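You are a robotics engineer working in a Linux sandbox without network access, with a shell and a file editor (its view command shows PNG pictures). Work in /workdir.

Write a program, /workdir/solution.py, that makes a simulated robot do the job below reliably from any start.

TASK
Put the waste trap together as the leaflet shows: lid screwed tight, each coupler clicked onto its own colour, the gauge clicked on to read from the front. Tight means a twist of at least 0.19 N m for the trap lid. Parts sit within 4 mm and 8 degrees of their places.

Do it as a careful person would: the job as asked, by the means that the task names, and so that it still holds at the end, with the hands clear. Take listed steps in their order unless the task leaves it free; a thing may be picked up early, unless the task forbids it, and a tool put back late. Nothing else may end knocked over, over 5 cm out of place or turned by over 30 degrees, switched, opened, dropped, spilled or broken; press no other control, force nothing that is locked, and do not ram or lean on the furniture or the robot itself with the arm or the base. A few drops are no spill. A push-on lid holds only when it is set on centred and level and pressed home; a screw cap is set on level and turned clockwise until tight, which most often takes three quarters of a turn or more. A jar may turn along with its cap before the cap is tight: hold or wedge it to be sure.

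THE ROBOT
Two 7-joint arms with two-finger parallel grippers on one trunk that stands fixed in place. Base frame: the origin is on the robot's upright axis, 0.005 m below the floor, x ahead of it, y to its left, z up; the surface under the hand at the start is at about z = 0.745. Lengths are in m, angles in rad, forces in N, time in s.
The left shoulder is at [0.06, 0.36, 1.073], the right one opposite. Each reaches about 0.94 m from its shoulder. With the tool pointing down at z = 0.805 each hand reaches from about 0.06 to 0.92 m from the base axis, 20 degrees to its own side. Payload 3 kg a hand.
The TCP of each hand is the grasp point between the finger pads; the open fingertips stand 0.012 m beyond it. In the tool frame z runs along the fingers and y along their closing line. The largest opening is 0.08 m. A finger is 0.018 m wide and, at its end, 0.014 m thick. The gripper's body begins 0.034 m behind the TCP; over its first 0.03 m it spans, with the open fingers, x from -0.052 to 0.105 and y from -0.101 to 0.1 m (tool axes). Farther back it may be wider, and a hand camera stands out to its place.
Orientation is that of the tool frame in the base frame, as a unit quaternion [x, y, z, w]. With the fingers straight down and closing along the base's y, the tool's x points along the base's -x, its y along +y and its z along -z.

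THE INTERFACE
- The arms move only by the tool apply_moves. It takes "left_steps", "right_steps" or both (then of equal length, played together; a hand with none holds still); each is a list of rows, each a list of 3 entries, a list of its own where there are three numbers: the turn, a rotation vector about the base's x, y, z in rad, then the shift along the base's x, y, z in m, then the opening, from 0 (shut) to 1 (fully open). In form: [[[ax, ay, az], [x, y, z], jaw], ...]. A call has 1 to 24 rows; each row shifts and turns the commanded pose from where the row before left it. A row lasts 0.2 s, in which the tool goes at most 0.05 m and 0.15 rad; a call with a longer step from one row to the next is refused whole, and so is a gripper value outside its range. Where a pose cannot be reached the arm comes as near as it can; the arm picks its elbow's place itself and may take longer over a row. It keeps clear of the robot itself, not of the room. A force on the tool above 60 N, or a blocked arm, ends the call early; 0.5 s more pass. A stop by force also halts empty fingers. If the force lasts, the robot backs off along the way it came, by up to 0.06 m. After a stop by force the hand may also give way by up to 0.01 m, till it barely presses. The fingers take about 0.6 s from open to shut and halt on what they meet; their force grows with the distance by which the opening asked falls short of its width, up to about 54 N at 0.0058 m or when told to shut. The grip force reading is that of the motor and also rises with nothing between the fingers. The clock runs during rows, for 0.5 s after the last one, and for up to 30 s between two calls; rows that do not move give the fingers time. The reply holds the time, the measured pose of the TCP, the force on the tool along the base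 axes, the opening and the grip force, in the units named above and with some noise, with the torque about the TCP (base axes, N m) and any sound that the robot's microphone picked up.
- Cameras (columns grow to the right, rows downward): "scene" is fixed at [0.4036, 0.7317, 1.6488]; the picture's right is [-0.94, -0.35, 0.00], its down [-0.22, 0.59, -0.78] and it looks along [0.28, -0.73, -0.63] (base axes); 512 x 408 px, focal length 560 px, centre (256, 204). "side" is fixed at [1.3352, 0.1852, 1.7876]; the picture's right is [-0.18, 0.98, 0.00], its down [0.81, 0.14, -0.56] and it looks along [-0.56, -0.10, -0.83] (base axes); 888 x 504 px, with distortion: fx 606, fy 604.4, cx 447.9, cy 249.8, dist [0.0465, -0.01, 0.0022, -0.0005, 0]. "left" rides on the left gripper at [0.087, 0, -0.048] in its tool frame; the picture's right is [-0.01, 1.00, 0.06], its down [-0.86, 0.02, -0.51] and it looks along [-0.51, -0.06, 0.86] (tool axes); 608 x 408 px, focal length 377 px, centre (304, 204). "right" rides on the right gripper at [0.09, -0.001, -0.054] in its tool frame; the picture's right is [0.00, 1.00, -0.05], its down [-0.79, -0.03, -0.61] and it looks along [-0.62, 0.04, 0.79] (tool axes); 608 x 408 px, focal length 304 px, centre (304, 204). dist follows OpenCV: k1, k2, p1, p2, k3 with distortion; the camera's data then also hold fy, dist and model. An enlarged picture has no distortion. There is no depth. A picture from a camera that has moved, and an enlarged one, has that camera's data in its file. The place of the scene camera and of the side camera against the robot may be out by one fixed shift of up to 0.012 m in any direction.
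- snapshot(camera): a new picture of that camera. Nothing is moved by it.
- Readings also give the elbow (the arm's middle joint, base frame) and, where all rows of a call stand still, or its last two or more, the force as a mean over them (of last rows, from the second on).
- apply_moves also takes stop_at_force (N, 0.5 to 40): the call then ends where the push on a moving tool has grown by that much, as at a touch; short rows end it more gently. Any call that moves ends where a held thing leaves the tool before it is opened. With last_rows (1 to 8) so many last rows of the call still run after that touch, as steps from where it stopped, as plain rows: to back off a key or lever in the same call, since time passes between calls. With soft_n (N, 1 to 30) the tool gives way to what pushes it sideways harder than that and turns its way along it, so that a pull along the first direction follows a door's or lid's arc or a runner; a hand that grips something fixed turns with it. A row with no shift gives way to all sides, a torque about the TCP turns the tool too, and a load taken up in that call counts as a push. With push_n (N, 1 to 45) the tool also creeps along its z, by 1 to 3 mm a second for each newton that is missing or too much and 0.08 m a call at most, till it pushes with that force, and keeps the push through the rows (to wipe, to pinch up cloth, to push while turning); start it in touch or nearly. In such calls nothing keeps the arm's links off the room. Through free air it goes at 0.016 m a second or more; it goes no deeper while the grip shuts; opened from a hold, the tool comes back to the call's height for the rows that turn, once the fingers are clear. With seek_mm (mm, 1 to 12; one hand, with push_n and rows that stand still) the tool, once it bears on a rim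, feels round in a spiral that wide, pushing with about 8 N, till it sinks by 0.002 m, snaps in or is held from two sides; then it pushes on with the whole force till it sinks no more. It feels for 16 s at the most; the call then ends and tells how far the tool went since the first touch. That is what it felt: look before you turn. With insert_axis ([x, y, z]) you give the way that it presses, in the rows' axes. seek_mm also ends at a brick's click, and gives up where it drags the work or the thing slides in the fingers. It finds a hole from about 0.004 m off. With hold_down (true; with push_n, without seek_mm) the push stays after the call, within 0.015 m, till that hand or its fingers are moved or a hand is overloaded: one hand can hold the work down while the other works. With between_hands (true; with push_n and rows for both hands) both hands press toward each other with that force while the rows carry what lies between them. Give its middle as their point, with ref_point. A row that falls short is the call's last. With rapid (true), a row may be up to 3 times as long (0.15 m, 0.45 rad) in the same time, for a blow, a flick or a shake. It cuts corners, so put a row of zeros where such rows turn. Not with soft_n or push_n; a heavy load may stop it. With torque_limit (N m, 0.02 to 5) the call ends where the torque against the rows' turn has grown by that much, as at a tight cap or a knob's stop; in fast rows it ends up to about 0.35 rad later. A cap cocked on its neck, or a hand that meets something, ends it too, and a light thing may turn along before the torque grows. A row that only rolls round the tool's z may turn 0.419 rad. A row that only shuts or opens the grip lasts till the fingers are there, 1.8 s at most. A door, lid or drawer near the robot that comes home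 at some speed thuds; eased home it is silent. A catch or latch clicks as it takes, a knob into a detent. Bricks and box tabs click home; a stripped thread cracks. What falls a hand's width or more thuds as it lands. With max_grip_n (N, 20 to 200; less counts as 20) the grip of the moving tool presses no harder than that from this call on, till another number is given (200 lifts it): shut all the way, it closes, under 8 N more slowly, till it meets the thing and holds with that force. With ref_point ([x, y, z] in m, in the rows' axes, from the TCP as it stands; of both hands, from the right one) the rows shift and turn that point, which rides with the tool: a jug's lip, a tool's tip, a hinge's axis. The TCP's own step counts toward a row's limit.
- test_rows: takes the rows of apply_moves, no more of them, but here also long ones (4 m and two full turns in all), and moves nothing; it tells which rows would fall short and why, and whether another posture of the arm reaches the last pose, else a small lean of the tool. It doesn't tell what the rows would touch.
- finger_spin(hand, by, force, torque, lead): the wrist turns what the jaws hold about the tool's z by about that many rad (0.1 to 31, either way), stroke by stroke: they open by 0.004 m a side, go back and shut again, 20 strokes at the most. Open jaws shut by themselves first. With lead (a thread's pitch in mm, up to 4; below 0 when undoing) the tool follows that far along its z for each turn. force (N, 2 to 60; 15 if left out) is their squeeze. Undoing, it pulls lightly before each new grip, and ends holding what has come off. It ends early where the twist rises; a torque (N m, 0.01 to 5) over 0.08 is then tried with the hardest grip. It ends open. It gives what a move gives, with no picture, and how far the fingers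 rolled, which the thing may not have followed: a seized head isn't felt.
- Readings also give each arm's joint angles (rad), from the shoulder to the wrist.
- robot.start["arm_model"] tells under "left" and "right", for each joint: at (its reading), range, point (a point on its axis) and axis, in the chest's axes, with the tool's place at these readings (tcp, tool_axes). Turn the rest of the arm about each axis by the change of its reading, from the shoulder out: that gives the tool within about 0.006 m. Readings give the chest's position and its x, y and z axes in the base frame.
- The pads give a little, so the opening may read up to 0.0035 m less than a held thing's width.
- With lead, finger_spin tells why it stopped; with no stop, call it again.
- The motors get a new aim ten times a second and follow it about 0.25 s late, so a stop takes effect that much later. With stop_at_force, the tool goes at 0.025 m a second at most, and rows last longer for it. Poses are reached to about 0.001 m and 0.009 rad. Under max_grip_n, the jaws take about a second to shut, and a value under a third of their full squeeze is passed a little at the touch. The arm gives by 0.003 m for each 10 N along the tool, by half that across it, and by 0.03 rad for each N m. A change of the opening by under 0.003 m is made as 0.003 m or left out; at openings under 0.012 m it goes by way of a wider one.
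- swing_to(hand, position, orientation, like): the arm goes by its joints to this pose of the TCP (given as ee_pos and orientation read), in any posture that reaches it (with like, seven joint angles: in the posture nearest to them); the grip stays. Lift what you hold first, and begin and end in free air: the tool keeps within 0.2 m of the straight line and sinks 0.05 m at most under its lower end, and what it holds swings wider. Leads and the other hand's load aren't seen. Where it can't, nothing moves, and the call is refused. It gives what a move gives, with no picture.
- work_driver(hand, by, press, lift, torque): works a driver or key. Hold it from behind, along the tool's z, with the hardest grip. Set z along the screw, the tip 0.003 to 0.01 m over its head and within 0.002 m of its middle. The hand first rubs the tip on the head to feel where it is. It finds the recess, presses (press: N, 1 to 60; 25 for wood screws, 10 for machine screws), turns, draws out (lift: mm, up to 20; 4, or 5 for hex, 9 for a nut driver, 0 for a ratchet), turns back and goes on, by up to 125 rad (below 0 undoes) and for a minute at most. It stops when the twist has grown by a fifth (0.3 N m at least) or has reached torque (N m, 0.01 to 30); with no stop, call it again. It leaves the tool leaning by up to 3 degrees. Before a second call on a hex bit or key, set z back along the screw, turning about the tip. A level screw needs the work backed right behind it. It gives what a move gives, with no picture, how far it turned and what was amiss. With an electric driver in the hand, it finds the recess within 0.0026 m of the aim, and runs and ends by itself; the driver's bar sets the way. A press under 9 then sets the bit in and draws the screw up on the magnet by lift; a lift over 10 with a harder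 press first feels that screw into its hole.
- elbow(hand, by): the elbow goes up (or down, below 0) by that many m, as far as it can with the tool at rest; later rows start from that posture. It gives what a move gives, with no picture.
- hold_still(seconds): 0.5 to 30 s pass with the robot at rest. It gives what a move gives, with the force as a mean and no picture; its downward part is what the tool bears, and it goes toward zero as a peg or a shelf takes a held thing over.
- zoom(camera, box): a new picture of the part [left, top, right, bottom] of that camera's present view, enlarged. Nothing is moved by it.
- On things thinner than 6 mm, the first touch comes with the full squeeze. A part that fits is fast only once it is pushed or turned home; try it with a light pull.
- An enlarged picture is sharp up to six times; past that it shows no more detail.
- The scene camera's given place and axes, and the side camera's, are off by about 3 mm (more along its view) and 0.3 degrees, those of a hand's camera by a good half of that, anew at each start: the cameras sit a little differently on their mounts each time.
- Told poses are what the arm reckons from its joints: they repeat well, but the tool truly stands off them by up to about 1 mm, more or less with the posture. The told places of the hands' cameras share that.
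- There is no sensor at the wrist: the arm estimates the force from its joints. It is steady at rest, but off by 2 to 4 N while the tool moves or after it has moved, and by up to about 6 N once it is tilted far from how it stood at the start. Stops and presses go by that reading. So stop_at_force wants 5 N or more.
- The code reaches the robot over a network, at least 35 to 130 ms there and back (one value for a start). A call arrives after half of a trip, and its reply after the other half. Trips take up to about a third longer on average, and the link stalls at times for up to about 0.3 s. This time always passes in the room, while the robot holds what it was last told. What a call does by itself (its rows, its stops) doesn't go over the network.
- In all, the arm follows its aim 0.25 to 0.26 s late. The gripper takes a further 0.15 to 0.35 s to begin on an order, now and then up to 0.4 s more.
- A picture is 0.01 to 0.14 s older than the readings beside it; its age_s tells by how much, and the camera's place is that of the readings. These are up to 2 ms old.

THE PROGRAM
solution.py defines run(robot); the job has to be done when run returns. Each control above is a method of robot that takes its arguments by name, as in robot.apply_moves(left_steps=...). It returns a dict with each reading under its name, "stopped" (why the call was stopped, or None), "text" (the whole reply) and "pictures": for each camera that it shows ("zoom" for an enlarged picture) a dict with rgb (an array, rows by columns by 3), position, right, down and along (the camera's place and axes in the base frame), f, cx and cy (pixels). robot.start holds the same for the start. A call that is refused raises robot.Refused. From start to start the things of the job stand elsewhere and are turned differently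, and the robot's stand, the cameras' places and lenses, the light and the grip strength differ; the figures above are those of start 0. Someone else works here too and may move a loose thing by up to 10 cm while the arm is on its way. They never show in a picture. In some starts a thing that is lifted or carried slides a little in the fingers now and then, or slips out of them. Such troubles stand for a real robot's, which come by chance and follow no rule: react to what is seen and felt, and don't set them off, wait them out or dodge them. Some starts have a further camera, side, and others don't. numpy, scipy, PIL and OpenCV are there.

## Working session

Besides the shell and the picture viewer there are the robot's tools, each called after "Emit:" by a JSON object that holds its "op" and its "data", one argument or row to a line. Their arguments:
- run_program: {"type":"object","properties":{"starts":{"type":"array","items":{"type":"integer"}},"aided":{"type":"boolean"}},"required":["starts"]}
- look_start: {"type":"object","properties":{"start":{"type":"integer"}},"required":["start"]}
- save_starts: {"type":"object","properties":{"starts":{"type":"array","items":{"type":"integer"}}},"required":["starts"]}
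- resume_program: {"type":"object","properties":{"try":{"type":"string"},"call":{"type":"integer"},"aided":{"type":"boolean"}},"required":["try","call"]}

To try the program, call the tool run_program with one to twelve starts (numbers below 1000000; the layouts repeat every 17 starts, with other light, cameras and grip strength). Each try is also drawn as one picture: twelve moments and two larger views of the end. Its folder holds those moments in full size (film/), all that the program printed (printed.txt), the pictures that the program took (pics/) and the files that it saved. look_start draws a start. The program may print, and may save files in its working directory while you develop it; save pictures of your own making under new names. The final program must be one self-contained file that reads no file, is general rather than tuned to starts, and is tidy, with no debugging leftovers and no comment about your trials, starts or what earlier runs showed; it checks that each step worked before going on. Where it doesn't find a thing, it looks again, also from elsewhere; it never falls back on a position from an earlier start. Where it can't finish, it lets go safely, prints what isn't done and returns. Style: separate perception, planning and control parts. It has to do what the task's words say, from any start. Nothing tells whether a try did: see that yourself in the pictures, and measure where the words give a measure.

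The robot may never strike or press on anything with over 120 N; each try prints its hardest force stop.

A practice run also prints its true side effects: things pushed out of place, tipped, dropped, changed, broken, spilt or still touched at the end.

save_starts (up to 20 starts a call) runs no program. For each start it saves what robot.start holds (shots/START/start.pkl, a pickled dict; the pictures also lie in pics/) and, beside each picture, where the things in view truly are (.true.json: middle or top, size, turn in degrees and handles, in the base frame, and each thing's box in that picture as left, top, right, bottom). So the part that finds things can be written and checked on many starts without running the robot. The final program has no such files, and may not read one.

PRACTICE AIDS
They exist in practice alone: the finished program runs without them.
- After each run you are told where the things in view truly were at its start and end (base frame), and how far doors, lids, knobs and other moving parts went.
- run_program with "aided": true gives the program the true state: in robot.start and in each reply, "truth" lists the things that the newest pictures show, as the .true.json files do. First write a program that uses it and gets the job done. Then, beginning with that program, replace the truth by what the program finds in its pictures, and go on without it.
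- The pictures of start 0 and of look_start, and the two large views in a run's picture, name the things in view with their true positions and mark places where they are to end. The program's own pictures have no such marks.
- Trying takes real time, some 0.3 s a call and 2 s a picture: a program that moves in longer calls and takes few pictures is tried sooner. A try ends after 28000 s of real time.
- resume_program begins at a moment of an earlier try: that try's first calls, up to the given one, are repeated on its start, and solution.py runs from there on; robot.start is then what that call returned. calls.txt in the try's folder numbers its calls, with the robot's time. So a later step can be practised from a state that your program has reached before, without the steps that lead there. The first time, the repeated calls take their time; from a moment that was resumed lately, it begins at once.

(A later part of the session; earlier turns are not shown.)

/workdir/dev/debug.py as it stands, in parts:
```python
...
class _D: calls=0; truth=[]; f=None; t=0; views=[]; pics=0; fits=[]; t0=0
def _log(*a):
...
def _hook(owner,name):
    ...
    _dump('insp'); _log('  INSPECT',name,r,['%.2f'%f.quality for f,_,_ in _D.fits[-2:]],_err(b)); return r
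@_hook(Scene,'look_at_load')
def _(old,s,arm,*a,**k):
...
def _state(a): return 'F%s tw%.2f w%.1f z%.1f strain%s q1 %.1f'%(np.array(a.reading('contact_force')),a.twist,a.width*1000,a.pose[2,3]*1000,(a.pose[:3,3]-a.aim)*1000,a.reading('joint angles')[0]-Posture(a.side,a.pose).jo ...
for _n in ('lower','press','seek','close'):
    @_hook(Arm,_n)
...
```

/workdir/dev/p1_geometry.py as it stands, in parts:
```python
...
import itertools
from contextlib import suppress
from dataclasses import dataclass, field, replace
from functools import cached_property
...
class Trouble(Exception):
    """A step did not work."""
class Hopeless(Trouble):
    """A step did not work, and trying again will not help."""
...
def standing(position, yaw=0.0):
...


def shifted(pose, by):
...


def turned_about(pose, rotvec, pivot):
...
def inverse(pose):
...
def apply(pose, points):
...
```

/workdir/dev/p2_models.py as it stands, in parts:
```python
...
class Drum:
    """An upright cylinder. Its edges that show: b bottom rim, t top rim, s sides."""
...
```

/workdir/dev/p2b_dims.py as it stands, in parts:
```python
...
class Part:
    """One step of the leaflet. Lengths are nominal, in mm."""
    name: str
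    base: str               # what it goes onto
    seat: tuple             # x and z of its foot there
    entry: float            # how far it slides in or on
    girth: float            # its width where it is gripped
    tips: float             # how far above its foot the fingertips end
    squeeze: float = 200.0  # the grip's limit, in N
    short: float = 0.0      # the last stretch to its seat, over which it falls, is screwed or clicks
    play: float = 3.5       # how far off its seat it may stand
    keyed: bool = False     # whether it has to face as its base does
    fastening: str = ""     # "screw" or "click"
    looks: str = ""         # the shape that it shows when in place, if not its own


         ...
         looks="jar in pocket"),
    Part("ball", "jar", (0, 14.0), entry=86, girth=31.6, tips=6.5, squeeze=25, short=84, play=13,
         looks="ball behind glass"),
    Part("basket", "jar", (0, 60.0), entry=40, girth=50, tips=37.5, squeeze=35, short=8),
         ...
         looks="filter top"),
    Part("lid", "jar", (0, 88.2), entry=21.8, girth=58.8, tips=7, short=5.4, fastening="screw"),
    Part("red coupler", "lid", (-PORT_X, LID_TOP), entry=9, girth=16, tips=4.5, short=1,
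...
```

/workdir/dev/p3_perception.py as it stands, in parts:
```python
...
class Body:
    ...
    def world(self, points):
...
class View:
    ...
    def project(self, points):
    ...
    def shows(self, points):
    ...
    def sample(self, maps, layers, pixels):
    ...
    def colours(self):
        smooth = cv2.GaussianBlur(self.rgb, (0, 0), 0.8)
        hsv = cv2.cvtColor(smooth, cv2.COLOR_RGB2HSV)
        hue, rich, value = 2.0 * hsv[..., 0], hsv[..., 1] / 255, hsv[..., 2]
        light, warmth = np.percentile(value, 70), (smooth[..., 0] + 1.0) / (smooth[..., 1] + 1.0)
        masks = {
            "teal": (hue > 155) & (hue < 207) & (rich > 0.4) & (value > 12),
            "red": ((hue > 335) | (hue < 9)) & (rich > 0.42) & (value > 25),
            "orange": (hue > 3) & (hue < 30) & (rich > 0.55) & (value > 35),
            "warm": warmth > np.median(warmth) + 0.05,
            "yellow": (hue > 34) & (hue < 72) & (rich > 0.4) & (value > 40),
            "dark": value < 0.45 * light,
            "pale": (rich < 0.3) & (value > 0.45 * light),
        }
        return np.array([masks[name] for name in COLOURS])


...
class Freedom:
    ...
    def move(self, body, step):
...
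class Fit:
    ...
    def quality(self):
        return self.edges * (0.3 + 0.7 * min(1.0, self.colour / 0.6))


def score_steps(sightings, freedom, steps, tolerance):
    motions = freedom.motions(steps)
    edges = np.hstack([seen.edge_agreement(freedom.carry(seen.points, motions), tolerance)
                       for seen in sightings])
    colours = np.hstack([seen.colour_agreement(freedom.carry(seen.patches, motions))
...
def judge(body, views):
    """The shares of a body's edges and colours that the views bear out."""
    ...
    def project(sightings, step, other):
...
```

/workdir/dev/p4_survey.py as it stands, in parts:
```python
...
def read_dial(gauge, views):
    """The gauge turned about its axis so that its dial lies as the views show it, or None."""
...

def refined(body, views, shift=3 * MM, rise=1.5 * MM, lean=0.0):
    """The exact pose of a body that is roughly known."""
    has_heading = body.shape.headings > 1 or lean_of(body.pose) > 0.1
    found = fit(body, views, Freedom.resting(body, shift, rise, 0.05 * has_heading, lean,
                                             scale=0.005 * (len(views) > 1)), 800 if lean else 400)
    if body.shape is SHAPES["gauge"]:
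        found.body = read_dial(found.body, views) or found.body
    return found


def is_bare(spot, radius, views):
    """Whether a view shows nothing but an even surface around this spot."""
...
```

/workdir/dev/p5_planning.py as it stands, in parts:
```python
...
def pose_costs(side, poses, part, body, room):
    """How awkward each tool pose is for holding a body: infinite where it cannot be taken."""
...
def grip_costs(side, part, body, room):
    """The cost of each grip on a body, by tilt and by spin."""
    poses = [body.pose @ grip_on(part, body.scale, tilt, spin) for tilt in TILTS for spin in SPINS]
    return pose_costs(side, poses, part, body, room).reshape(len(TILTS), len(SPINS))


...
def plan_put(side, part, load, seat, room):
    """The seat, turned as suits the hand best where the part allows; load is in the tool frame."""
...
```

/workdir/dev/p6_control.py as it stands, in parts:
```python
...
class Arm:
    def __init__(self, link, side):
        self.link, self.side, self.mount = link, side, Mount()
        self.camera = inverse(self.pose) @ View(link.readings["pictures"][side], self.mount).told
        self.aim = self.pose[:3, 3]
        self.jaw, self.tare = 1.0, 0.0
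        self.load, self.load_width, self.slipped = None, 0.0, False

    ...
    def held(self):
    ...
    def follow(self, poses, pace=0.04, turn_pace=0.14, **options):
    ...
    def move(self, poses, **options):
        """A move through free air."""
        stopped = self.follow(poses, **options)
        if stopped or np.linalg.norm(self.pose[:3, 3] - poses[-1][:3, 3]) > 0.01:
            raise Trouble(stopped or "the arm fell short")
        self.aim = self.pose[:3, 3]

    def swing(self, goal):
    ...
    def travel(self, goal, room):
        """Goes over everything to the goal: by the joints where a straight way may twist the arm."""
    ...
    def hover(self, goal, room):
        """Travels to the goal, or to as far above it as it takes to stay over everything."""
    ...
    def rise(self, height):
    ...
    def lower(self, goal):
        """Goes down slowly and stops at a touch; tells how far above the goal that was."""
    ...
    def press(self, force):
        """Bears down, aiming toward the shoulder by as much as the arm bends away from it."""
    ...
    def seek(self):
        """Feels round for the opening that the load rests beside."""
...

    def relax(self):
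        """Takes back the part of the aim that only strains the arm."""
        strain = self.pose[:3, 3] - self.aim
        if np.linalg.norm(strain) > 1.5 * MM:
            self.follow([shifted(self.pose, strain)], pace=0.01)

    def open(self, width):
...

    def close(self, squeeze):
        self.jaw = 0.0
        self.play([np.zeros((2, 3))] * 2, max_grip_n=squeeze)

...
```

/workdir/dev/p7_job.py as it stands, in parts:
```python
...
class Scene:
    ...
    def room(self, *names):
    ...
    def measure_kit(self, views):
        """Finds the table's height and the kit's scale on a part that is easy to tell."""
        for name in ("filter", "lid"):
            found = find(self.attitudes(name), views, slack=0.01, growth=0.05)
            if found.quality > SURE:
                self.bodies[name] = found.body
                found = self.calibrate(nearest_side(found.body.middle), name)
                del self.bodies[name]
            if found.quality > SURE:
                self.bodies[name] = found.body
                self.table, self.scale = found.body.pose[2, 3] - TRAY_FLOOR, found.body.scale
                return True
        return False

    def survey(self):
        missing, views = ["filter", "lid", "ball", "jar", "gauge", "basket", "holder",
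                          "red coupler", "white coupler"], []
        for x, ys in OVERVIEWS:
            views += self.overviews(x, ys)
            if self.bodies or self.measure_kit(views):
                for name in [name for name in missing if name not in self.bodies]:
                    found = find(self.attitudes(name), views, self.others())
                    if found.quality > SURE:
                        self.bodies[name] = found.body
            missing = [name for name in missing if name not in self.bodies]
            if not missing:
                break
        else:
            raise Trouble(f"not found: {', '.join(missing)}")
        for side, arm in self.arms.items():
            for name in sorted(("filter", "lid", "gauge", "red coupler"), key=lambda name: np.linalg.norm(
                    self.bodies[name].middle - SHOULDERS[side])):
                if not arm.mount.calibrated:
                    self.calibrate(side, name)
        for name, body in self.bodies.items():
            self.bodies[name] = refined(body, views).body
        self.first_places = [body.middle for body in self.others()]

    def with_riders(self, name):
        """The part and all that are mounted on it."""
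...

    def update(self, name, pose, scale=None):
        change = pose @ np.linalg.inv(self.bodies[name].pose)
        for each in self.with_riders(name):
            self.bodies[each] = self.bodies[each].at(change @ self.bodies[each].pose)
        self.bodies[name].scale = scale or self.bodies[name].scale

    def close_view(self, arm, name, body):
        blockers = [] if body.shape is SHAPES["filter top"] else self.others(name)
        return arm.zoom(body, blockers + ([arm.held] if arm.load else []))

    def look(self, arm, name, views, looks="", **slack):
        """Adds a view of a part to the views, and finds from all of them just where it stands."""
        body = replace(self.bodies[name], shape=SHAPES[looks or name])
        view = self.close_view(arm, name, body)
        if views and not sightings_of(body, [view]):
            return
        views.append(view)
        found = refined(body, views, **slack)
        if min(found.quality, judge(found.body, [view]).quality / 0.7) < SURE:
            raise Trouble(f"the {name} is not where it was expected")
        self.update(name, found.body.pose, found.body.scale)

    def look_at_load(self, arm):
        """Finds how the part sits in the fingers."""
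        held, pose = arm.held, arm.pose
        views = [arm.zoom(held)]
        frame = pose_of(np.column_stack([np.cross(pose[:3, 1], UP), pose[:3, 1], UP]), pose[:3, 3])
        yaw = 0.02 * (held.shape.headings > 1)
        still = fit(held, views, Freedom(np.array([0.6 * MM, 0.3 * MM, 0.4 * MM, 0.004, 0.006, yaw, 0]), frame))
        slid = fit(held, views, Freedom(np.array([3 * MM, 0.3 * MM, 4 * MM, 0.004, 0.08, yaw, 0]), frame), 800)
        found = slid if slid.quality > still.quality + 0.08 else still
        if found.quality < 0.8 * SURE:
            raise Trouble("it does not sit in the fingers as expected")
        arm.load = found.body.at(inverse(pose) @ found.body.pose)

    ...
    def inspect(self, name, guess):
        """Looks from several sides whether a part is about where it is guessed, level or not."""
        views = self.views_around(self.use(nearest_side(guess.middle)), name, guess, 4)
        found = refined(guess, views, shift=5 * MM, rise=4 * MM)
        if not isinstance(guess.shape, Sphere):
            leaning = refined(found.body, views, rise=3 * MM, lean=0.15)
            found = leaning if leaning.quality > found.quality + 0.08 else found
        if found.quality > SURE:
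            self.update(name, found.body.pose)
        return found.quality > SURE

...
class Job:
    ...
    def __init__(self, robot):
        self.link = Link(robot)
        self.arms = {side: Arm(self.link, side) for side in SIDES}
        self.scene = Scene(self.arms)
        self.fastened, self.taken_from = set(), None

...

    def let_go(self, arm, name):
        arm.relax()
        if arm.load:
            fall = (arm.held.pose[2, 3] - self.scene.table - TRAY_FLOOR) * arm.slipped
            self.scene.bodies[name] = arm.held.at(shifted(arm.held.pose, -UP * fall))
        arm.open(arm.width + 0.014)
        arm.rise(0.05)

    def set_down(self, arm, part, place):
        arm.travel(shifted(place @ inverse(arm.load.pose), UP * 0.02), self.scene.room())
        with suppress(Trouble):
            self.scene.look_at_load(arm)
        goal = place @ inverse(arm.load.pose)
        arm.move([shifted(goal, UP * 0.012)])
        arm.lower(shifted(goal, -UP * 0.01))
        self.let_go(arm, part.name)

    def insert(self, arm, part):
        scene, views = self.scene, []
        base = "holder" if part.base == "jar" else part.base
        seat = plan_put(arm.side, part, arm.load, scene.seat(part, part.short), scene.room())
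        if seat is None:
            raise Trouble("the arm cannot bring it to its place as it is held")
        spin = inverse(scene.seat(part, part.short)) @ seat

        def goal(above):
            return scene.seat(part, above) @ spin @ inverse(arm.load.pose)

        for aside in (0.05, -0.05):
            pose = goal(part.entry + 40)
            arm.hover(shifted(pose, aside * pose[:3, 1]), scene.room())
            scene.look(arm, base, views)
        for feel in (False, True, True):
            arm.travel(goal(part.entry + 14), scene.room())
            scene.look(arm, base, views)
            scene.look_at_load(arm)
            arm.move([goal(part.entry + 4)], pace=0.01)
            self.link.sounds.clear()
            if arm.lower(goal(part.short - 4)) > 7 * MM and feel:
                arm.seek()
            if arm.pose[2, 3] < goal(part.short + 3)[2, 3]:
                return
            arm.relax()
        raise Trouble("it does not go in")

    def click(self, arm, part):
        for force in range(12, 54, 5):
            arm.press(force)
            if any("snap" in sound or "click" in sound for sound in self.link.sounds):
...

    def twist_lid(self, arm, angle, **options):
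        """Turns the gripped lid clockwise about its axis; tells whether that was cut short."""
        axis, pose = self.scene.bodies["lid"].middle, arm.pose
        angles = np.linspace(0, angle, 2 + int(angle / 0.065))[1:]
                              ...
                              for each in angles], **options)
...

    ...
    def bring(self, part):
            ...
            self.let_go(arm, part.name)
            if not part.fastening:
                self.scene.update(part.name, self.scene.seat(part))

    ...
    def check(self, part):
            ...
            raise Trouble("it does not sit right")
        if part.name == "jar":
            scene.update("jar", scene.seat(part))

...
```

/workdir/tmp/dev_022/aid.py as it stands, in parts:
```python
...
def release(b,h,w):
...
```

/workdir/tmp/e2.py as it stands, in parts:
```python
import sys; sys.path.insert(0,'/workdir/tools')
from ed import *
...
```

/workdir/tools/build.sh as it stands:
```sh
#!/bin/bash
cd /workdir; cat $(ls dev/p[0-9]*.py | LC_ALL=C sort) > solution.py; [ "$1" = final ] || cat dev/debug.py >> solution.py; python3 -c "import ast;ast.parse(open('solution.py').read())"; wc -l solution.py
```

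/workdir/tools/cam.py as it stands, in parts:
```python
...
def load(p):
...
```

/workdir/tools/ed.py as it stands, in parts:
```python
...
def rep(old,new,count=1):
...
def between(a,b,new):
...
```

```bash
cd /workdir && grep -E -A1 "TROUBLE|INSPECT jar" runs/023_start102/log.txt | cut -c1-140 | head -14; grep -B3 -m1 TROUBLE runs/023_start102/log.txt | cut -c1-140; cat > tmp/e3.py <<'EOF'
import sys; sys.path.insert(0,'/workdir/tools')
from ed import *
rep('''    looks: str = ""         #''','''    catches: float = 0.3    # how readily pads that stand square to its wall catch on it
    looks: str = ""         #''')
rep('''short=84, play=13,
         looks=''','''short=84, play=13,
         catches=0, looks=''')
rep('''tips=7, short=5.4, fastening="screw"),''','''tips=6, short=5.4, catches=3,
         fastening="screw"),''')
rep('''    return pose_costs(side, poses, part, body, room).reshape(len(TILTS), len(SPINS))''',
'''    squareness = np.maximum(0, 1 - np.abs(TILTS[:, None]) / 0.3) ** 2
    return pose_costs(side, poses, part, body, room).reshape(len(TILTS), -1) + part.catches * squareness''')
rep('(hue > 155) & (hue < 207)','(hue > 150) & (hue < 212)')
rep('(hue > 34) & (hue < 72)','(hue > 27) & (hue < 75)')
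rep('''        return self.edges * (0.3 + 0.7 * min(1.0, self.colour / 0.6))
''','''        return self.edges * (0.3 + 0.7 * min(1.0, self.colour / 0.6))

    @property
    def presence(self):
        """The quality of a close look, where many edges make up for a colour cast."""
        return max(self.quality, self.edges - 0.22)
''')
rep("if min(found.quality, judge(found.body, [view]).quality / 0.7) < SURE:","if min(found.presence, judge(found.body, [view]).presence / 0.7) < SURE:")
rep("        if found.quality < 0.8 * SURE:\n","        if found.presence < 0.8 * SURE:\n")
rep('''        if found.quality > SURE:
            self.update(name, found.body.pose)
        return found.quality > SURE''','''        if found.presence > SURE:
            self.update(name, found.body.pose)
        return found.presence > SURE''')
rep('''def refined(body, views,''','''def read_ports(lid, views):
    """The lid, turned half round if its red port is not the redder of the two."""
    rings = [lid.world(Drum(8.0, 0, 0, x=x).rim(LID_TOP, 1.0)[:, :3] * MM) for x in (-PORT_X, PORT_X)]
    lead = 0.0
    for view in views:
        shown = view.shows(rings[0]) & view.shows(rings[1])
        red, white = (view.sample(view.rgb[None], 0, view.project(ring[shown])) + 10.0 for ring in rings)
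        lead += (red[:, 0] / red[:, 1] - white[:, 0] / white[:, 1]).sum()
    return lid if lead >= 0 else lid.at(lid.pose @ standing(np.zeros(3), np.pi))


def refined(body, views,''')
rep('''        found.body = read_dial(found.body, views) or found.body
    return found
''','''        found.body = read_dial(found.body, views) or found.body
    if body.shape is SHAPES["lid"]:
        found = judge(read_ports(found.body, views), views)
    return found
''')
between("    def update(self, name, pose, scale=None):","    def close_view(",'''    def update(self, name, pose):
        """Notes a part's new pose; those whose height follows from the table's keep to it."""
        if name == "holder":
            pose = shifted(pose, UP * (self.table - pose[2, 3]))
        change = pose @ np.linalg.inv(self.bodies[name].pose)
        for each in self.with_riders(name):
            self.bodies[each] = self.bodies[each].at(change @ self.bodies[each].pose)

''')
rep("self.update(name, found.body.pose, found.body.scale)","self.update(name, found.body.pose)")
rep('''        for name, body in self.bodies.items():
            self.bodies[name] = refined(body, views).body''','''        for name, body in self.bodies.items():
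            self.update(name, refined(body, views).body.pose)''')
rep('''        if not isinstance(guess.shape, Sphere):
            leaning''','''        if name not in ("ball", "holder"):
            leaning''')
rep('''        if part.name == "jar":
            scene.update("jar", scene.seat(part))''','''        if not part.fastening:
            scene.update(part.name, scene.seat(part) @ standing(off[:3, 3] * [0.7, 0.7, 0]))''')
between("    def set_down(self, arm, part, place):","    def twist_lid(",'''    def set_down(self, arm, part, place):
        self.scene.use(arm.side)
        goal = place @ inverse(arm.load.pose)
        arm.travel(shifted(goal, UP * max(0.03, arm.pose[2, 3] - goal[2, 3])), self.scene.room())
        with suppress(Trouble):
            self.scene.look_at_load(arm)
        goal = place @ inverse(arm.load.pose)
        arm.move([shifted(goal, UP * (arm.pose[2, 3] - goal[2, 3]))])
        arm.lower(shifted(goal, -UP * 0.01))
        self.let_go(arm, part.name)

    def insert(self, arm, part):
        scene, views = self.scene, []
        base = "holder" if part.base == "jar" else part.base
        seat = plan_put(arm.side, part, arm.load, scene.seat(part, part.short), scene.room())
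        if seat is None:
            raise Trouble("the arm cannot bring it to its place as it is held")
        if part.name == "lid":
            seat = shifted(seat, (scene.bodies["basket"].middle - seat[:3, 3]) * [0.6, 0.6, 0])
        spin = inverse(scene.seat(part, part.short)) @ seat

        def goal(above):
            return scene.seat(part, above) @ spin @ inverse(arm.load.pose)

        for aside in (0.05, -0.05):
            pose = goal(part.entry + 40)
            arm.hover(shifted(pose, aside * pose[:3, 1]), scene.room())
            scene.look(arm, base, views)
        for _ in range(2):
            arm.travel(goal(part.entry + 14), scene.room())
            scene.look(arm, base, views)
            scene.look_at_load(arm)
            arm.move([goal(part.entry + 4)], pace=0.01)
            self.link.sounds.clear()
            if arm.feel_down(goal(part.short - 4), 7 * MM):
                return
        raise Trouble("it does not go in")

    def click(self, arm, part):
        self.presses[part.name] += 1
        if self.presses[part.name] > 3:
            raise Hopeless(f"the {part.name} does not click")
        for force in range(12, 54, 5):
            arm.press(force)
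            if any("snap" in sound or "click" in sound for sound in self.link.sounds):
                return self.fastened.add(part.name)
        raise Trouble("it did not click")

''')
rep("        self.fastened, self.taken_from = set(), None","        self.fastened, self.presses, self.taken_from = set(), Counter(), None")
rep("from contextlib import suppress\n","from collections import Counter\nfrom contextlib import suppress\n")
rep('''    def relax(self):''','''    def feel_down(self, goal, slack):
        """Lowers the load, feeling for the way past each rim; tells whether it got near the goal."""
        gap = self.lower(goal)
        for _ in range(2):
            if gap > slack:
                self.seek()
                self.relax()
                gap = self.lower(shifted(self.pose, UP * (goal[2, 3] - self.pose[2, 3])))
        self.relax()
        return gap <= slack

    def rock(self, angle):
        """Bears down and rocks from one finger to the other, which peels off a caught pad."""
        self.press(15)
        self.follow([turned_about(self.pose, each * self.pose[:3, 0], self.pose[:3, 3])
                     for each in (angle, -angle, 0)], turn_pace=0.08)
        self.relax()

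    def relax(self):''')
between("    def let_go(self, arm, name):","    def set_down(",'''    def let_go(self, arm, name):
        arm.relax()
        if arm.load:
            fall = (arm.held.pose[2, 3] - self.scene.table - TRAY_FLOOR) * arm.slipped
            self.scene.bodies[name] = arm.held.at(shifted(arm.held.pose, -UP * fall))
        arm.open(arm.width + 0.014)
        if name == "lid" and not arm.slipped:
            self.peel_off_lid(arm)
        arm.slipped = False
        arm.rise(0.05)

    def peel_off_lid(self, arm):
        """Makes sure that neither of the opened fingers is caught on the lid's wall."""
        for angle in (0.08, 0.16, -0.16, 0.2, -0.2):
            lid = self.scene.bodies["lid"]
            found = refined(lid, [self.scene.close_view(arm, "lid", lid)], shift=5 * MM, lean=0.05)
            aside = abs(apply(inverse(arm.pose), found.body.middle)[1])
            if found.presence < SURE or arm.width / 2 - aside > lid.shape.radius * lid.scale + 1.5 * MM:
                return
            arm.rock(angle)
        raise Hopeless("a finger is caught on the lid")

''')
rep('''        stopped = self.follow(poses, **options)
        if stopped or''','''        stopped = self.follow(poses, **options)
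        self.bumps += bool(stopped)
        if stopped and self.bumps > 1:
            raise Hopeless(f"the {self.side} arm keeps meeting something")
        if stopped or''')
rep("        self.jaw, self.tare = 1.0, 0.0","        self.jaw, self.tare, self.bumps = 1.0, 0.0, 0")
rep("for _n in ('lower','press','seek','close'):","for _n in ('lower','press','seek','close','rock'):")
rep('''@_hook(Scene,'look_at_load')''','''@_hook(Job,'peel_off_lid')
def _(old,s,arm):
    old(s,arm); f=_D.fits[-1][0]; _log('  peel q%.2f gap %.1f'%(f.presence,1000*(arm.width/2-abs(apply(inverse(arm.pose),f.body.middle)[1])-f.body.shape.radius*f.body.scale)),'lean %.2f'%np.arccos(-arm.pose[2,2]))
@_hook(Scene,'look_at_load')''')
EOF
python3 tmp/e3.py && tools/build.sh; sed -n 1,40p tmp/t3.py
```

```text
53 119s TROUBLE it slipped out of the fingers
68 145s   INSPECT holder True ['0.85', '0.84'] err [-0.1  0.2 -0.1] dy-0.2
--
79 169s   INSPECT jar True ['0.72', '0.71'] err [-0.  -0.1 -0.3] dy-0.4
88 181s PLAN jar left tilt -0.7 cost 1.4 via [ 705. -105.]
--
94 193s TROUBLE the jar is not where it was expected
94 193s   look jar 2 e0.46 c0.43 last0.00 sh0.90 err [69.2 36.1 -2.6] dy-2.3
--
121 248s   INSPECT jar True ['0.73', '0.75'] err [ 0.5 -0.  -0.1] dy0.4
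121 248s PLAN jar right tilt -0.5 cost 0.8 
51 115s   look jar 3 e0.88 c0.53 last0.89 sh0.76 err [ 0.  -0.4  0.4] dy-0.2
52 117s    close  F[0.6 0.6 0.4] tw0.18 w54.7 z833.2 strain[-0.2 -0.4  0.6] q1 0.0
53 119s    ! ['stopped in row 4 (left hand): the held thing left the tool; the commanded pose is now the measured one']
53 119s TROUBLE it slipped out of the fingers
1878 solution.py
import sys; sys.path.insert(0,'tools')
from lib import *
from tab import truth
def layout(s):
    T={}; C=[]
    ts=truth(s)
    for f in glob.glob(f'runs/01[48]_start{s}/data.pkl'): ts+=[t for t in pickle.load(open(f,'rb'))[1].values()]
    for t in ts:
        if t['name']=='hose coupler': C.append(t)
        else: T[t['name']]=t
    C.sort(key=lambda t:t['centre'][1]); T['white'],T['red']=C[0],C[-1]
    sc=T['waste trap holder']['size'][0]/0.170
    return {NAMES[n]:Body(SHAPES[NAMES[n]],standing([*t['centre'][:2],t['foot_top_z'][0]],np.radians(t['yaw'])),sc) for n,t in T.items() if n in NAMES}
if __name__=='__main__':
  for s in map(int,sys.argv[1:]):
    B=layout(s); table=B['holder'].pose[2,3]; B0=list(B.values()); out='%d:'%s; t0=time.time()
    for p in LEAFLET:
        base=B[p.base]; seat=pose_of(base.pose[:3,:3],base.world(np.array([p.seat[0],0,p.seat[1]])*MM))
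        room=Room([b for n,b in B.items() if n!=p.name],table); rel=shifted(seat,UP*p.fall*MM*base.scale)
        t=plan_direct(p,B[p.name],rel,room); out+=' | %s %s %.1f c%.1f'%(p.name[:3],t.side[:1],t.tilt,t.cost)
        if t.cost>1.5:
            sp=[]
            for q in spots_between(B0,table+0.004):
                if room.tree.query(q[:2])[0]>0.06 and all(np.linalg.norm(q-o)>0.06 for o in sp): sp.append(q)
            r=plan_relay(p,B[p.name],rel,room,sp[:6]); out+=' RELAY %s %.1f c%.1f'%(r.side[:1],r.tilt,r.cost)+(str(r.stopover[:2,3]) if r.stopover is not None else '')
        B[p.name]=B[p.name].at(seat@standing([0,0,0],0.31*(p.name=='lid')))
        if p.name=='lid':
            k,l=plan_stroke(p,B['lid'],room); out+=' stroke %s %.1f %.1f'%(k.side[:1],k.tilt,l)
    print(out,'t%.0f'%(time.time()-t0),flush=True)
```

```bash
cd /workdir && cat > tmp/e4.py <<'EOF'
import sys; sys.path.insert(0,'/workdir/tools')
from ed import *
rep('''        self.scene.use(arm.side)
        goal = place''','''        goal = place''')
rep("lid.shape.radius * lid.scale + 1.5 * MM","lid.shape.radius * lid.scale + 3 * MM")
rep("        arm.open(arm.width + 0.014)\n","        arm.release()\n")
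rep('''                    arm.relax()
                    arm.open(0.08)''','''                    arm.release()''')
rep('''        arm.relax()
        if arm.load:
            fall''','''        if arm.load:
            fall''')
rep('''    def close(self, squeeze):''','''    def release(self):
        if self.jaw == 0:
            self.relax()
            self.open(self.width + 0.014)

    def close(self, squeeze):''')
EOF
python3 tmp/e4.py && tools/build.sh; sed -i 's/p.fall/p.short/; s/spots_between(B0,/spots_between([b.middle for b in B0],/; s/t.cost>1.5/t.cost>1.2/' tmp/t3.py; (python3 tmp/t3.py 0 1 2 3 4 5 6 7 8 > tmp/o1 2>&1 &) ; python3 tmp/t3.py 9 10 11 12 13 14 15 16 > tmp/o2 2>&1; sleep 15; cat tmp/o1 tmp/o2 | sed 's/| bal.*| lid/| lid/; s/| red.*| gau/| gau/' | cut -c1-200
```

```text
1880 solution.py
0: | jar l -0.9 cinf RELAY l -0.7 c1.4[ 0.69  -0.135] | lid r -0.3 c0.2 stroke r 0.3 4.2 | gau r -0.3 c0.2 t5
1: | jar l -0.9 cinf RELAY l -0.6 c1.1[ 0.705 -0.06 ] | lid r -0.3 c0.2 stroke r 0.3 3.5 | gau r -0.2 c0.2 t5
2: | jar l -0.2 c0.1 | lid l -0.5 c0.8 stroke l -0.3 4.2 | gau l -0.9 cinf RELAY r -0.2 c0.4[0.735 0.   ] t6
3: | jar l -0.5 c0.7 | lid r -0.3 c0.2 stroke r 0.3 3.5 | gau r -0.2 c0.2 t4
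4: | jar l -0.2 c0.2 | lid r -0.5 c0.7 stroke l -0.3 4.2 | gau l -0.9 cinf RELAY r -0.2 c1.7[ 0.66 -0.06] t7
5: | jar l -0.2 c0.2 | lid r -0.5 c0.6 stroke l 0.3 3.1 | gau r 0.3 c0.4 t6
6: | jar l -0.2 c0.1 | lid l -0.5 c0.6 stroke l -0.3 4.2 | gau r 0.3 c0.5 t4
7: | jar l -0.2 c0.2 | lid l -0.8 c2.4 RELAY r -0.3 c0.5[0.675 0.015] stroke l 0.3 3.8 | gau r -0.8 c1.8 RELAY r -0.2 c0.4[0.675 0.015] t8
8: | jar l -0.2 c0.2 | lid l -0.6 c0.9 stroke l -0.3 2.4 | gau r -0.9 c2.6 RELAY r -0.2 c0.4[0.66 0.  ] t5
9: | jar l -0.2 c0.2 | lid l -0.3 c0.2 stroke l -0.3 4.2 | gau l -0.9 cinf RELAY r -0.3 c0.4[0.63 0.12] t6
10: | jar l -0.2 c0.2 | lid l -0.3 c0.2 stroke l -0.3 4.2 | gau l -0.9 cinf RELAY r -0.3 c0.5[0.675 0.   ] t6
11: | jar l -0.3 c0.2 | lid r -0.3 c0.3 stroke l 0.3 2.1 | gau r 0.2 c0.3 t3
12: | jar l 0.7 c1.9 RELAY l -0.5 c0.9[ 0.69  -0.105] | lid r -0.3 c0.2 stroke r 0.3 2.8 | gau r 0.2 c0.3 t7
13: | jar l -0.3 c0.2 | lid r -0.3 c0.3 stroke l 0.3 2.1 | gau r 0.3 c0.4 t3
14: | jar l -0.9 cinf RELAY l -0.5 c0.8[ 0.705 -0.03 ] | lid r -0.3 c0.2 stroke r 0.3 3.1 | gau r 0.2 c0.3 t7
15: | jar l -0.2 c0.2 | lid l -0.3 c0.2 stroke l -0.3 4.2 | gau l -0.9 cinf RELAY r -0.3 c0.4[0.645 0.06 ] t6
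16: | jar l -0.2 c0.2 | lid l -0.9 cinf RELAY r -0.7 c1.6[0.69 0.06] stroke l 0.3 3.7 | gau l -0.9 cinf RELAY r -0.3 c1.9[ 0.72 -0.06] t9
```

Emit:
{"op": "run_program", "data": {
  "starts": [104,105,106,107,108,109,111,112,113,114,115,116],
  "aided": true
}}

```text
start 104: the program ran to its end; ended at 333 s after 176 calls; force stops 0; side effects: trap basket was dropped, not set down; picture: runs/033_start104/film.png
truly, at the start (base frame, m): waste trap holder middle [0.777, 0.228, 0.768], turned -87.0 degrees; waste jar middle [0.768, 0.51, 0.787], turned -79.0 degrees; float ball middle [0.655, 0.388, 0.758], turned -82.0 degrees; strainer basket middle [0.783, 0.406, 0.763], turned -82.0 degrees; pleated filter middle [0.64, 0.492, 0.76], turned -82.0 degrees; trap lid middle [0.84, -0.018, 0.756], turned -82.0 degrees; hose coupler middle [0.716, -0.025, 0.754], turned -82.0 degrees; hose coupler middle [0.723, -0.081, 0.754], turned -82.0 degrees; vacuum gauge middle [0.838, -0.119, 0.754], turned -82.0 degrees; jar tray middle [0.712, 0.449, 0.741], turned -82.0 degrees
truly, at the end (base frame, m): waste trap holder middle [0.777, 0.228, 0.768], turned -87.0 degrees; waste jar middle [0.776, 0.256, 0.794], turned -87.0 degrees; float ball middle [0.782, 0.256, 0.774], turned -79.0 degrees; strainer basket middle [0.77, 0.336, 0.765], turned 14.0 degrees; pleated filter middle [0.64, 0.492, 0.76], turned -82.0 degrees; trap lid middle [0.84, -0.018, 0.756], turned -82.0 degrees; hose coupler middle [0.716, -0.025, 0.754], turned -82.0 degrees; hose coupler middle [0.723, -0.081, 0.754], turned -82.0 degrees; vacuum gauge middle [0.838, -0.119, 0.754], turned -82.0 degrees; jar tray middle [0.712, 0.449, 0.741], turned -82.0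 degrees
basket: it slipped out of the fingers
Stopped: the basket is not to be found
Not done: basket, filter, lid, red coupler, white coupler, gauge.

start 105: the program ran to its end; ended at 731 s after 414 calls; force stops 0; side effects: none; picture: runs/033_start105/film.png
truly, at the start (base frame, m): waste trap holder middle [0.789, -0.141, 0.767], turned -96.0 degrees; waste jar middle [0.863, 0.126, 0.785], turned -100.0 degrees; float ball middle [0.718, 0.05, 0.756], turned -103.0 degrees; strainer basket middle [0.84, 0.022, 0.761], turned -103.0 degrees; pleated filter middle [0.741, 0.153, 0.759], turned -103.0 degrees; trap lid middle [0.742, -0.399, 0.755], turned -115.0 degrees; hose coupler middle [0.637, -0.339, 0.752], turned -115.0 degrees; hose coupler middle [0.612, -0.391, 0.752], turned -115.0 degrees; vacuum gauge middle [0.685, -0.485, 0.752], turned -115.0 degrees; jar tray middle [0.791, 0.088, 0.74], turned -103.0 degrees; fittings tray middle [0.669, -0.418, 0.74], turned -115.0 degrees
truly, at the end (base frame, m): waste trap holder middle [0.789, -0.141, 0.767], turned -97.0 degrees; waste jar middle [0.792, -0.113, 0.792], turned 82.0 degrees; float ball middle [0.788, -0.109, 0.772], turned -160.0 degrees; strainer basket middle [0.791, -0.113, 0.825], turned -90.0 degrees; pleated filter middle [0.791, -0.113, 0.827], turned -32.0 degrees; trap lid middle [0.792, -0.113, 0.845], turned -67.0 degrees; hose coupler middle [0.786, -0.099, 0.868], turned -22.0 degrees; hose coupler middle [0.798, -0.126, 0.868], turned -22.0 degrees; vacuum gauge middle [0.783, -0.189, 0.805], turned -97.0 degrees; fittings tray middle [0.669, -0.418, 0.74], turned -115.0 degrees; blue plug middle [0.703, -0.672, 0.741], turned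 74.0 degrees
jar: it slipped out of the fingers
basket: the basket is not where it was expected
The lid is tight with 1.01 N m.
The waste trap is together.

start 106: the program ran to its end; ended at 599 s after 367 calls; force stops 0; side effects: none; picture: runs/033_start106/film.png
truly, at the start (base frame, m): waste trap holder middle [0.784, 0.148, 0.77], turned -46.0 degrees; waste jar middle [0.744, 0.45, 0.789], turned -78.0 degrees; float ball middle [0.634, 0.328, 0.759], turned -81.0 degrees; strainer basket middle [0.76, 0.347, 0.764], turned -81.0 degrees; pleated filter middle [0.618, 0.431, 0.761], turned -81.0 degrees; trap lid middle [0.817, -0.091, 0.757], turned -81.0 degrees; hose coupler middle [0.695, -0.101, 0.754], turned -81.0 degrees; hose coupler middle [0.704, -0.157, 0.754], turned -81.0 degrees; vacuum gauge middle [0.819, -0.192, 0.754], turned -81.0 degrees; jar tray middle [0.689, 0.389, 0.741], turned -81.0 degrees; fittings tray middle [0.767, -0.147, 0.741], turned -81.0 degrees
truly, at the end (base frame, m): waste trap holder middle [0.784, 0.148, 0.77], turned -47.0 degrees; waste jar middle [0.763, 0.17, 0.797], turned -48.0 degrees; float ball middle [0.763, 0.17, 0.777], turned -81.0 degrees; strainer basket middle [0.763, 0.171, 0.833], turned -99.0 degrees; pleated filter middle [0.762, 0.171, 0.834], turned -105.0 degrees; trap lid middle [0.763, 0.17, 0.854], turned -62.0 degrees; hose coupler middle [0.755, 0.184, 0.879], turned -163.0 degrees; hose coupler middle [0.771, 0.156, 0.879], turned 67.0 degrees; vacuum gauge middle [0.82, 0.11, 0.811], turned -46.0 degrees; jar tray middle [0.689, 0.389, 0.741], turned -81.0 degrees
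The lid is tight with 0.88 N m.
The waste trap is together.

start 107: the program ran to its end; ended at 651 s after 376 calls; force stops 0; side effects: none; picture: runs/033_start107/film.png
truly, at the start (base frame, m): waste trap holder middle [0.804, 0.064, 0.768], turned -90.0 degrees; waste jar middle [0.793, 0.35, 0.788], turned -85.0 degrees; float ball middle [0.673, 0.239, 0.755], turned -88.0 degrees; strainer basket middle [0.796, 0.244, 0.761], turned -88.0 degrees; pleated filter middle [0.669, 0.346, 0.758], turned -88.0 degrees; trap lid middle [0.8, -0.199, 0.754], turned -90.0 degrees; hose coupler middle [0.681, -0.19, 0.751], turned -90.0 degrees; hose coupler middle [0.681, -0.248, 0.751], turned -90.0 degrees; vacuum gauge middle [0.786, -0.301, 0.751], turned -90.0 degrees; fittings tray middle [0.743, -0.248, 0.736], turned -90.0 degrees; jar tray middle [0.733, 0.295, 0.736], turned -88.0 degrees; blue plug middle [0.84, -0.462, 0.737], turned 86.0 degrees; yellow plug middle [0.865, -0.445, 0.737], turned 87.0 degrees; blue plug middle [0.841, -0.488, 0.737], turned 85.0 degrees; red plug middle [0.89, -0.428, 0.737], turned -75.0 degrees; green plug middle [0.914, -0.412, 0.737], turned -85.0 degrees
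truly, at the end (base frame, m): waste trap holder middle [0.803, 0.064, 0.768], turned -91.0 degrees; waste jar middle [0.804, 0.096, 0.797], turned -92.0 degrees; float ball middle [0.804, 0.094, 0.775], turned 179.0 degrees; strainer basket middle [0.804, 0.096, 0.835], turned 21.0 degrees; pleated filter middle [0.805, 0.096, 0.836], turned -9.0 degrees; trap lid middle [0.804, 0.096, 0.857], turned 172.0 degrees; hose coupler middle [0.821, 0.094, 0.884], turned -7.0 degrees; hose coupler middle [0.787, 0.099, 0.884], turned 112.0 degrees; vacuum gauge middle [0.802, 0.008, 0.812], turned -92.0 degrees
jar: the jar is not where it was expected
lid: the lid is not where it was expected
The lid is tight with 0.62 N m.
The waste trap is together.

start 108: the program ran to its end; ended at 978 s after 570 calls; force stops 0; side effects: none; picture: runs/033_start108/film.png
truly, at the start (base frame, m): waste trap holder middle [0.763, 0.157, 0.777], turned -86.0 degrees; waste jar middle [0.73, 0.476, 0.797], turned -76.0 degrees; float ball middle [0.623, 0.35, 0.764], turned -79.0 degrees; strainer basket middle [0.749, 0.374, 0.77], turned -79.0 degrees; pleated filter middle [0.604, 0.453, 0.768], turned -79.0 degrees; trap lid middle [0.814, -0.043, 0.763], turned -79.0 degrees; hose coupler middle [0.691, -0.056, 0.76], turned -79.0 degrees; hose coupler middle [0.701, -0.112, 0.76], turned -79.0 degrees; vacuum gauge middle [0.817, -0.143, 0.76], turned -79.0 degrees; jar tray middle [0.676, 0.413, 0.746], turned -79.0 degrees
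truly, at the end (base frame, m): waste trap holder middle [0.763, 0.157, 0.777], turned -87.0 degrees; waste jar middle [0.76, 0.189, 0.806], turned -87.0 degrees; float ball middle [0.76, 0.197, 0.784], turned -73.0 degrees; strainer basket middle [0.76, 0.189, 0.843], turned -97.0 degrees; pleated filter middle [0.76, 0.19, 0.845], turned -104.0 degrees; trap lid middle [0.76, 0.189, 0.866], turned 48.0 degrees; hose coupler middle [0.749, 0.176, 0.892], turned -59.0 degrees; hose coupler middle [0.772, 0.201, 0.892], turned 89.0 degrees; vacuum gauge middle [0.766, 0.102, 0.82], turned -87.0 degrees; jar tray middle [0.677, 0.414, 0.746], turned -79.0 degrees
The lid is tight with 0.80 N m.
red coupler: the red coupler is not where it was expected
red coupler: the fingers met something
red coupler: the fingers met something
red coupler: the fingers met something
red coupler: the fingers met something
red coupler: the fingers met something
red coupler: the fingers met something
The waste trap is together.

start 109: the program ran to its end; ended at 654 s after 391 calls; force stops 0; side effects: none; picture: runs/033_start109/film.png
truly, at the start (base frame, m): waste trap holder middle [0.812, 0.143, 0.772], turned -86.0 degrees; waste jar middle [0.809, 0.484, 0.793], turned -84.0 degrees; float ball middle [0.695, 0.373, 0.76], turned -87.0 degrees; strainer basket middle [0.815, 0.38, 0.766], turned -87.0 degrees; pleated filter middle [0.689, 0.478, 0.763], turned -87.0 degrees; trap lid middle [0.836, -0.06, 0.758], turned -87.0 degrees; hose coupler middle [0.719, -0.057, 0.756], turned -87.0 degrees; hose coupler middle [0.722, -0.114, 0.756], turned -87.0 degrees; vacuum gauge middle [0.827, -0.16, 0.756], turned -87.0 degrees; fittings tray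 middle [0.782, -0.11, 0.741], turned -87.0 degrees; blue plug middle [0.877, -0.325, 0.742], turned 90.0 degrees; yellow plug middle [0.901, -0.308, 0.742], turned 90.0 degrees; blue plug middle [0.878, -0.351, 0.742], turned 88.0 degrees
truly, at the end (base frame, m): waste trap holder middle [0.811, 0.143, 0.772], turned -87.0 degrees; waste jar middle [0.809, 0.175, 0.802], turned -88.0 degrees; float ball middle [0.809, 0.176, 0.78], turned -73.0 degrees; strainer basket middle [0.808, 0.175, 0.839], turned -123.0 degrees; pleated filter middle [0.808, 0.175, 0.841], turned 157.0 degrees; trap lid middle [0.809, 0.175, 0.862], turned -152.0 degrees; hose coupler middle [0.824, 0.183, 0.888], turned -59.0 degrees; hose coupler middle [0.794, 0.167, 0.888], turned -18.0 degrees; vacuum gauge middle [0.815, 0.087, 0.816], turned -87.0 degrees; jar tray middle [0.752, 0.429, 0.741], turned -87.0 degrees
The lid is tight with 0.87 N m.
red coupler: it does not sit right
The waste trap is together.

start 111: the program ran to its end; ended at 569 s after 351 calls; force stops 0; side effects: none; picture: runs/033_start111/film.png
truly, at the start (base frame, m): waste trap holder middle [0.73, 0.3, 0.767], turned -71.0 degrees; waste jar middle [0.69, 0.58, 0.785], turned -73.0 degrees; float ball middle [0.597, 0.442, 0.757], turned -76.0 degrees; strainer basket middle [0.717, 0.473, 0.762], turned -76.0 degrees; pleated filter middle [0.569, 0.549, 0.76], turned -76.0 degrees; trap lid middle [0.813, 0.039, 0.755], turned -77.0 degrees; hose coupler middle [0.694, 0.021, 0.753], turned -77.0 degrees; hose coupler middle [0.708, -0.037, 0.753], turned -77.0 degrees; vacuum gauge middle [0.823, -0.067, 0.753], turned -77.0 degrees; jar tray middle [0.643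, 0.511, 0.741], turned -76.0 degrees; fittings tray middle [0.768, -0.023, 0.741], turned -77.0 degrees
truly, at the end (base frame, m): waste trap holder middle [0.73, 0.3, 0.767], turned -74.0 degrees; waste jar middle [0.723, 0.326, 0.792], turned -74.0 degrees; float ball middle [0.722, 0.332, 0.773], turned -68.0 degrees; strainer basket middle [0.724, 0.326, 0.825], turned -89.0 degrees; pleated filter middle [0.724, 0.326, 0.826], turned -98.0 degrees; trap lid middle [0.723, 0.326, 0.845], turned -32.0 degrees; hose coupler middle [0.711, 0.334, 0.868], turned -50.0 degrees; hose coupler middle [0.736, 0.318, 0.868], turned 18.0 degrees; vacuum gauge middle [0.743, 0.253, 0.805], turned -74.0 degrees; jar tray middle [0.643, 0.511, 0.741], turned -76.0 degrees
The lid is tight with 0.79 N m.
The waste trap is together.

start 112: the program ran to its end; ended at 127 s after 58 calls; force stops 0; side effects: none; picture: runs/033_start112/film.png
truly, at the start (base frame, m): waste trap holder middle [0.741, 0.271, 0.782], turned -41.0 degrees; waste jar middle [0.686, 0.614, 0.803], turned -73.0 degrees; float ball middle [0.593, 0.482, 0.771], turned -76.0 degrees; strainer basket middle [0.711, 0.511, 0.776], turned -76.0 degrees; pleated filter middle [0.568, 0.585, 0.774], turned -76.0 degrees; trap lid middle [0.811, 0.083, 0.769], turned -76.0 degrees; hose coupler middle [0.695, 0.065, 0.766], turned -76.0 degrees; hose coupler middle [0.708, 0.009, 0.766], turned -76.0 degrees; vacuum gauge middle [0.821, -0.018, 0.766], turned -76.0 degrees; fittings tray middle [0.768, 0.024, 0.752], turned -76.0 degrees; jar tray middle [0.639, 0.548, 0.752], turned -76.0 degrees
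truly, at the end (base frame, m): waste trap holder middle [0.741, 0.271, 0.782], turned -41.0 degrees; waste jar middle [0.686, 0.614, 0.803], turned -73.0 degrees; float ball middle [0.593, 0.482, 0.771], turned -76.0 degrees; strainer basket middle [0.711, 0.511, 0.776], turned -76.0 degrees; pleated filter middle [0.568, 0.585, 0.774], turned -76.0 degrees; trap lid middle [0.811, 0.083, 0.769], turned -76.0 degrees; hose coupler middle [0.695, 0.065, 0.766], turned -76.0 degrees; hose coupler middle [0.708, 0.009, 0.766], turned -76.0 degrees; vacuum gauge middle [0.821, -0.018, 0.766], turned -76.0 degrees; jar tray middle [0.639, 0.548, 0.752], turned -76.0 degrees
Stopped: not found: filter
Not done: jar, ball, basket, filter, lid, red coupler, white coupler, gauge.

start 113: the program ran to its end; ended at 861 s after 497 calls; force stops 0; side effects: none; picture: runs/033_start113/film.png
truly, at the start (base frame, m): waste trap holder middle [0.805, -0.005, 0.776], turned -111.0 degrees; waste jar middle [0.817, 0.28, 0.796], turned -84.0 degrees; float ball middle [0.699, 0.173, 0.765], turned -87.0 degrees; strainer basket middle [0.822, 0.179, 0.77], turned -87.0 degrees; pleated filter middle [0.694, 0.275, 0.768], turned -87.0 degrees; trap lid middle [0.839, -0.264, 0.763], turned -87.0 degrees; hose coupler middle [0.72, -0.26, 0.761], turned -87.0 degrees; hose coupler middle [0.723, -0.316, 0.761], turned -87.0 degrees; vacuum gauge middle [0.829, -0.361, 0.761], turned -87.0 degrees; jar tray middle [0.758, 0.227, 0.747], turned -87.0 degrees; fittings tray middle [0.784, -0.313, 0.747], turned -87.0 degrees
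truly, at the end (base frame, m): waste trap holder middle [0.804, -0.005, 0.776], turned -111.0 degrees; waste jar middle [0.814, 0.025, 0.804], turned -111.0 degrees; float ball middle [0.812, 0.018, 0.783], turned 95.0 degrees; strainer basket middle [0.815, 0.026, 0.84], turned -179.0 degrees; pleated filter middle [0.815, 0.027, 0.841], turned 82.0 degrees; trap lid middle [0.839, -0.264, 0.763], turned -87.0 degrees; hose coupler middle [0.72, -0.26, 0.761], turned -87.0 degrees; hose coupler middle [0.723, -0.316, 0.761], turned -87.0 degrees; vacuum gauge middle [0.829, -0.361, 0.761], turned -87.0 degrees
filter: it does not sit right
filter: the filter is not where it was expected
filter: the filter is not where it was expected
filter: the filter is not where it was expected
filter: the filter is not where it was expected
filter: the filter is not where it was expected
filter: the filter is not where it was expected
filter: the filter is not where it was expected
filter: the filter is not where it was expected
filter: the filter is not where it was expected
filter: the filter is not where it was expected
filter: the filter is not where it was expected
Stopped: the filter would not go on
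Not done: filter, lid, red coupler, white coupler, gauge.

start 114: the program ran to its end; ended at 697 s after 400 calls; force stops 0; side effects: none; picture: runs/033_start114/film.png
truly, at the start (base frame, m): waste trap holder middle [0.831, -0.145, 0.779], turned -76.0 degrees; waste jar middle [0.912, 0.148, 0.798], turned -99.0 degrees; float ball middle [0.769, 0.074, 0.768], turned -102.0 degrees; strainer basket middle [0.89, 0.048, 0.773], turned -102.0 degrees; pleated filter middle [0.791, 0.174, 0.771], turned -102.0 degrees; trap lid middle [0.797, -0.364, 0.766], turned -103.0 degrees; hose coupler middle [0.684, -0.328, 0.764], turned -103.0 degrees; hose coupler middle [0.671, -0.382, 0.764], turned -103.0 degrees; vacuum gauge middle [0.761, -0.456, 0.764], turned -103.0 degrees; fittings tray middle [0.731, -0.396, 0.751], turned -103.0 degrees
truly, at the end (base frame, m): waste trap holder middle [0.831, -0.145, 0.779], turned -76.0 degrees; waste jar middle [0.823, -0.117, 0.806], turned -78.0 degrees; float ball middle [0.824, -0.124, 0.785], turned -175.0 degrees; strainer basket middle [0.824, -0.116, 0.84], turned -118.0 degrees; pleated filter middle [0.823, -0.116, 0.842], turned -27.0 degrees; trap lid middle [0.823, -0.117, 0.861], turned 136.0 degrees; hose coupler middle [0.835, -0.127, 0.885], turned 43.0 degrees; hose coupler middle [0.812, -0.106, 0.885], turned 170.0 degrees; vacuum gauge middle [0.843, -0.195, 0.819], turned -80.0 degrees; fittings tray middle [0.731, -0.396, 0.751], turned -103.0 degrees
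jar: the jar is not where it was expected
The lid is tight with 0.73 N m.
The waste trap is together.

start 115: the program ran to its end; ended at 743 s after 410 calls; force stops 0; side effects: none; picture: runs/033_start115/film.png
truly, at the start (base frame, m): waste trap holder middle [0.821, -0.006, 0.779], turned -80.0 degrees; waste jar middle [0.813, 0.342, 0.8], turned -86.0 degrees; float ball middle [0.69, 0.235, 0.767], turned -89.0 degrees; strainer basket middle [0.816, 0.238, 0.773], turned -89.0 degrees; pleated filter middle [0.688, 0.339, 0.77], turned -89.0 degrees; trap lid middle [0.829, -0.201, 0.766], turned -92.0 degrees; hose coupler middle [0.709, -0.186, 0.763], turned -92.0 degrees; hose coupler middle [0.706, -0.243, 0.763], turned -92.0 degrees; vacuum gauge middle [0.81, -0.299, 0.763], turned -92.0 degrees; fittings tray middle [0.769, -0.246, 0.748], turned -92.0 degrees; jar tray middle [0.752, 0.288, 0.748], turned -89.0 degrees
truly, at the end (base frame, m): waste trap holder middle [0.816, -0.004, 0.779], turned -89.0 degrees; waste jar middle [0.814, 0.029, 0.809], turned -89.0 degrees; float ball middle [0.822, 0.029, 0.787], turned 84.0 degrees; strainer basket middle [0.815, 0.029, 0.846], turned 32.0 degrees; pleated filter middle [0.815, 0.03, 0.848], turned 112.0 degrees; trap lid middle [0.814, 0.029, 0.869], turned 57.0 degrees; hose coupler middle [0.805, 0.015, 0.895], turned 66.0 degrees; hose coupler middle [0.823, 0.043, 0.895], turned 91.0 degrees; vacuum gauge middle [0.816, -0.059, 0.823], turned -89.0 degrees
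jar: the holder is not where it was expected
The lid is tight with 0.72 N m.
The waste trap is together.

start 116: the program ran to its end; ended at 627 s after 377 calls; force stops 0; side effects: none; picture: runs/033_start116/film.png
truly, at the start (base frame, m): waste trap holder middle [0.833, -0.187, 0.782], turned -78.0 degrees; waste jar middle [0.896, 0.117, 0.8], turned -98.0 degrees; float ball middle [0.751, 0.037, 0.771], turned -101.0 degrees; strainer basket middle [0.875, 0.013, 0.776], turned -101.0 degrees; pleated filter middle [0.771, 0.141, 0.774], turned -101.0 degrees; trap lid middle [0.798, -0.384, 0.769], turned -98.0 degrees; hose coupler middle [0.679, -0.356, 0.767], turned -98.0 degrees; hose coupler middle [0.671, -0.414, 0.767], turned -98.0 degrees; vacuum gauge middle [0.769, -0.482, 0.767], turned -98.0 degrees; jar tray middle [0.823, 0.077, 0.754], turned -101.0 degrees; fittings tray middle [0.733, -0.423, 0.754], turned -98.0 degrees
truly, at the end (base frame, m): waste trap holder middle [0.834, -0.187, 0.782], turned -78.0 degrees; waste jar middle [0.828, -0.158, 0.808], turned -80.0 degrees; float ball middle [0.825, -0.163, 0.788], turned -174.0 degrees; strainer basket middle [0.828, -0.157, 0.842], turned -33.0 degrees; pleated filter middle [0.828, -0.158, 0.844], turned -38.0 degrees; trap lid middle [0.828, -0.158, 0.863], turned 87.0 degrees; hose coupler middle [0.827, -0.173, 0.887], turned 18.0 degrees; hose coupler middle [0.829, -0.142, 0.887], turned 39.0 degrees; vacuum gauge middle [0.844, -0.236, 0.821], turned -79.0 degrees; fittings tray middle [0.733, -0.423, 0.754], turned -98.0 degrees
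The lid is tight with 0.80 N m.
The waste trap is together.
```

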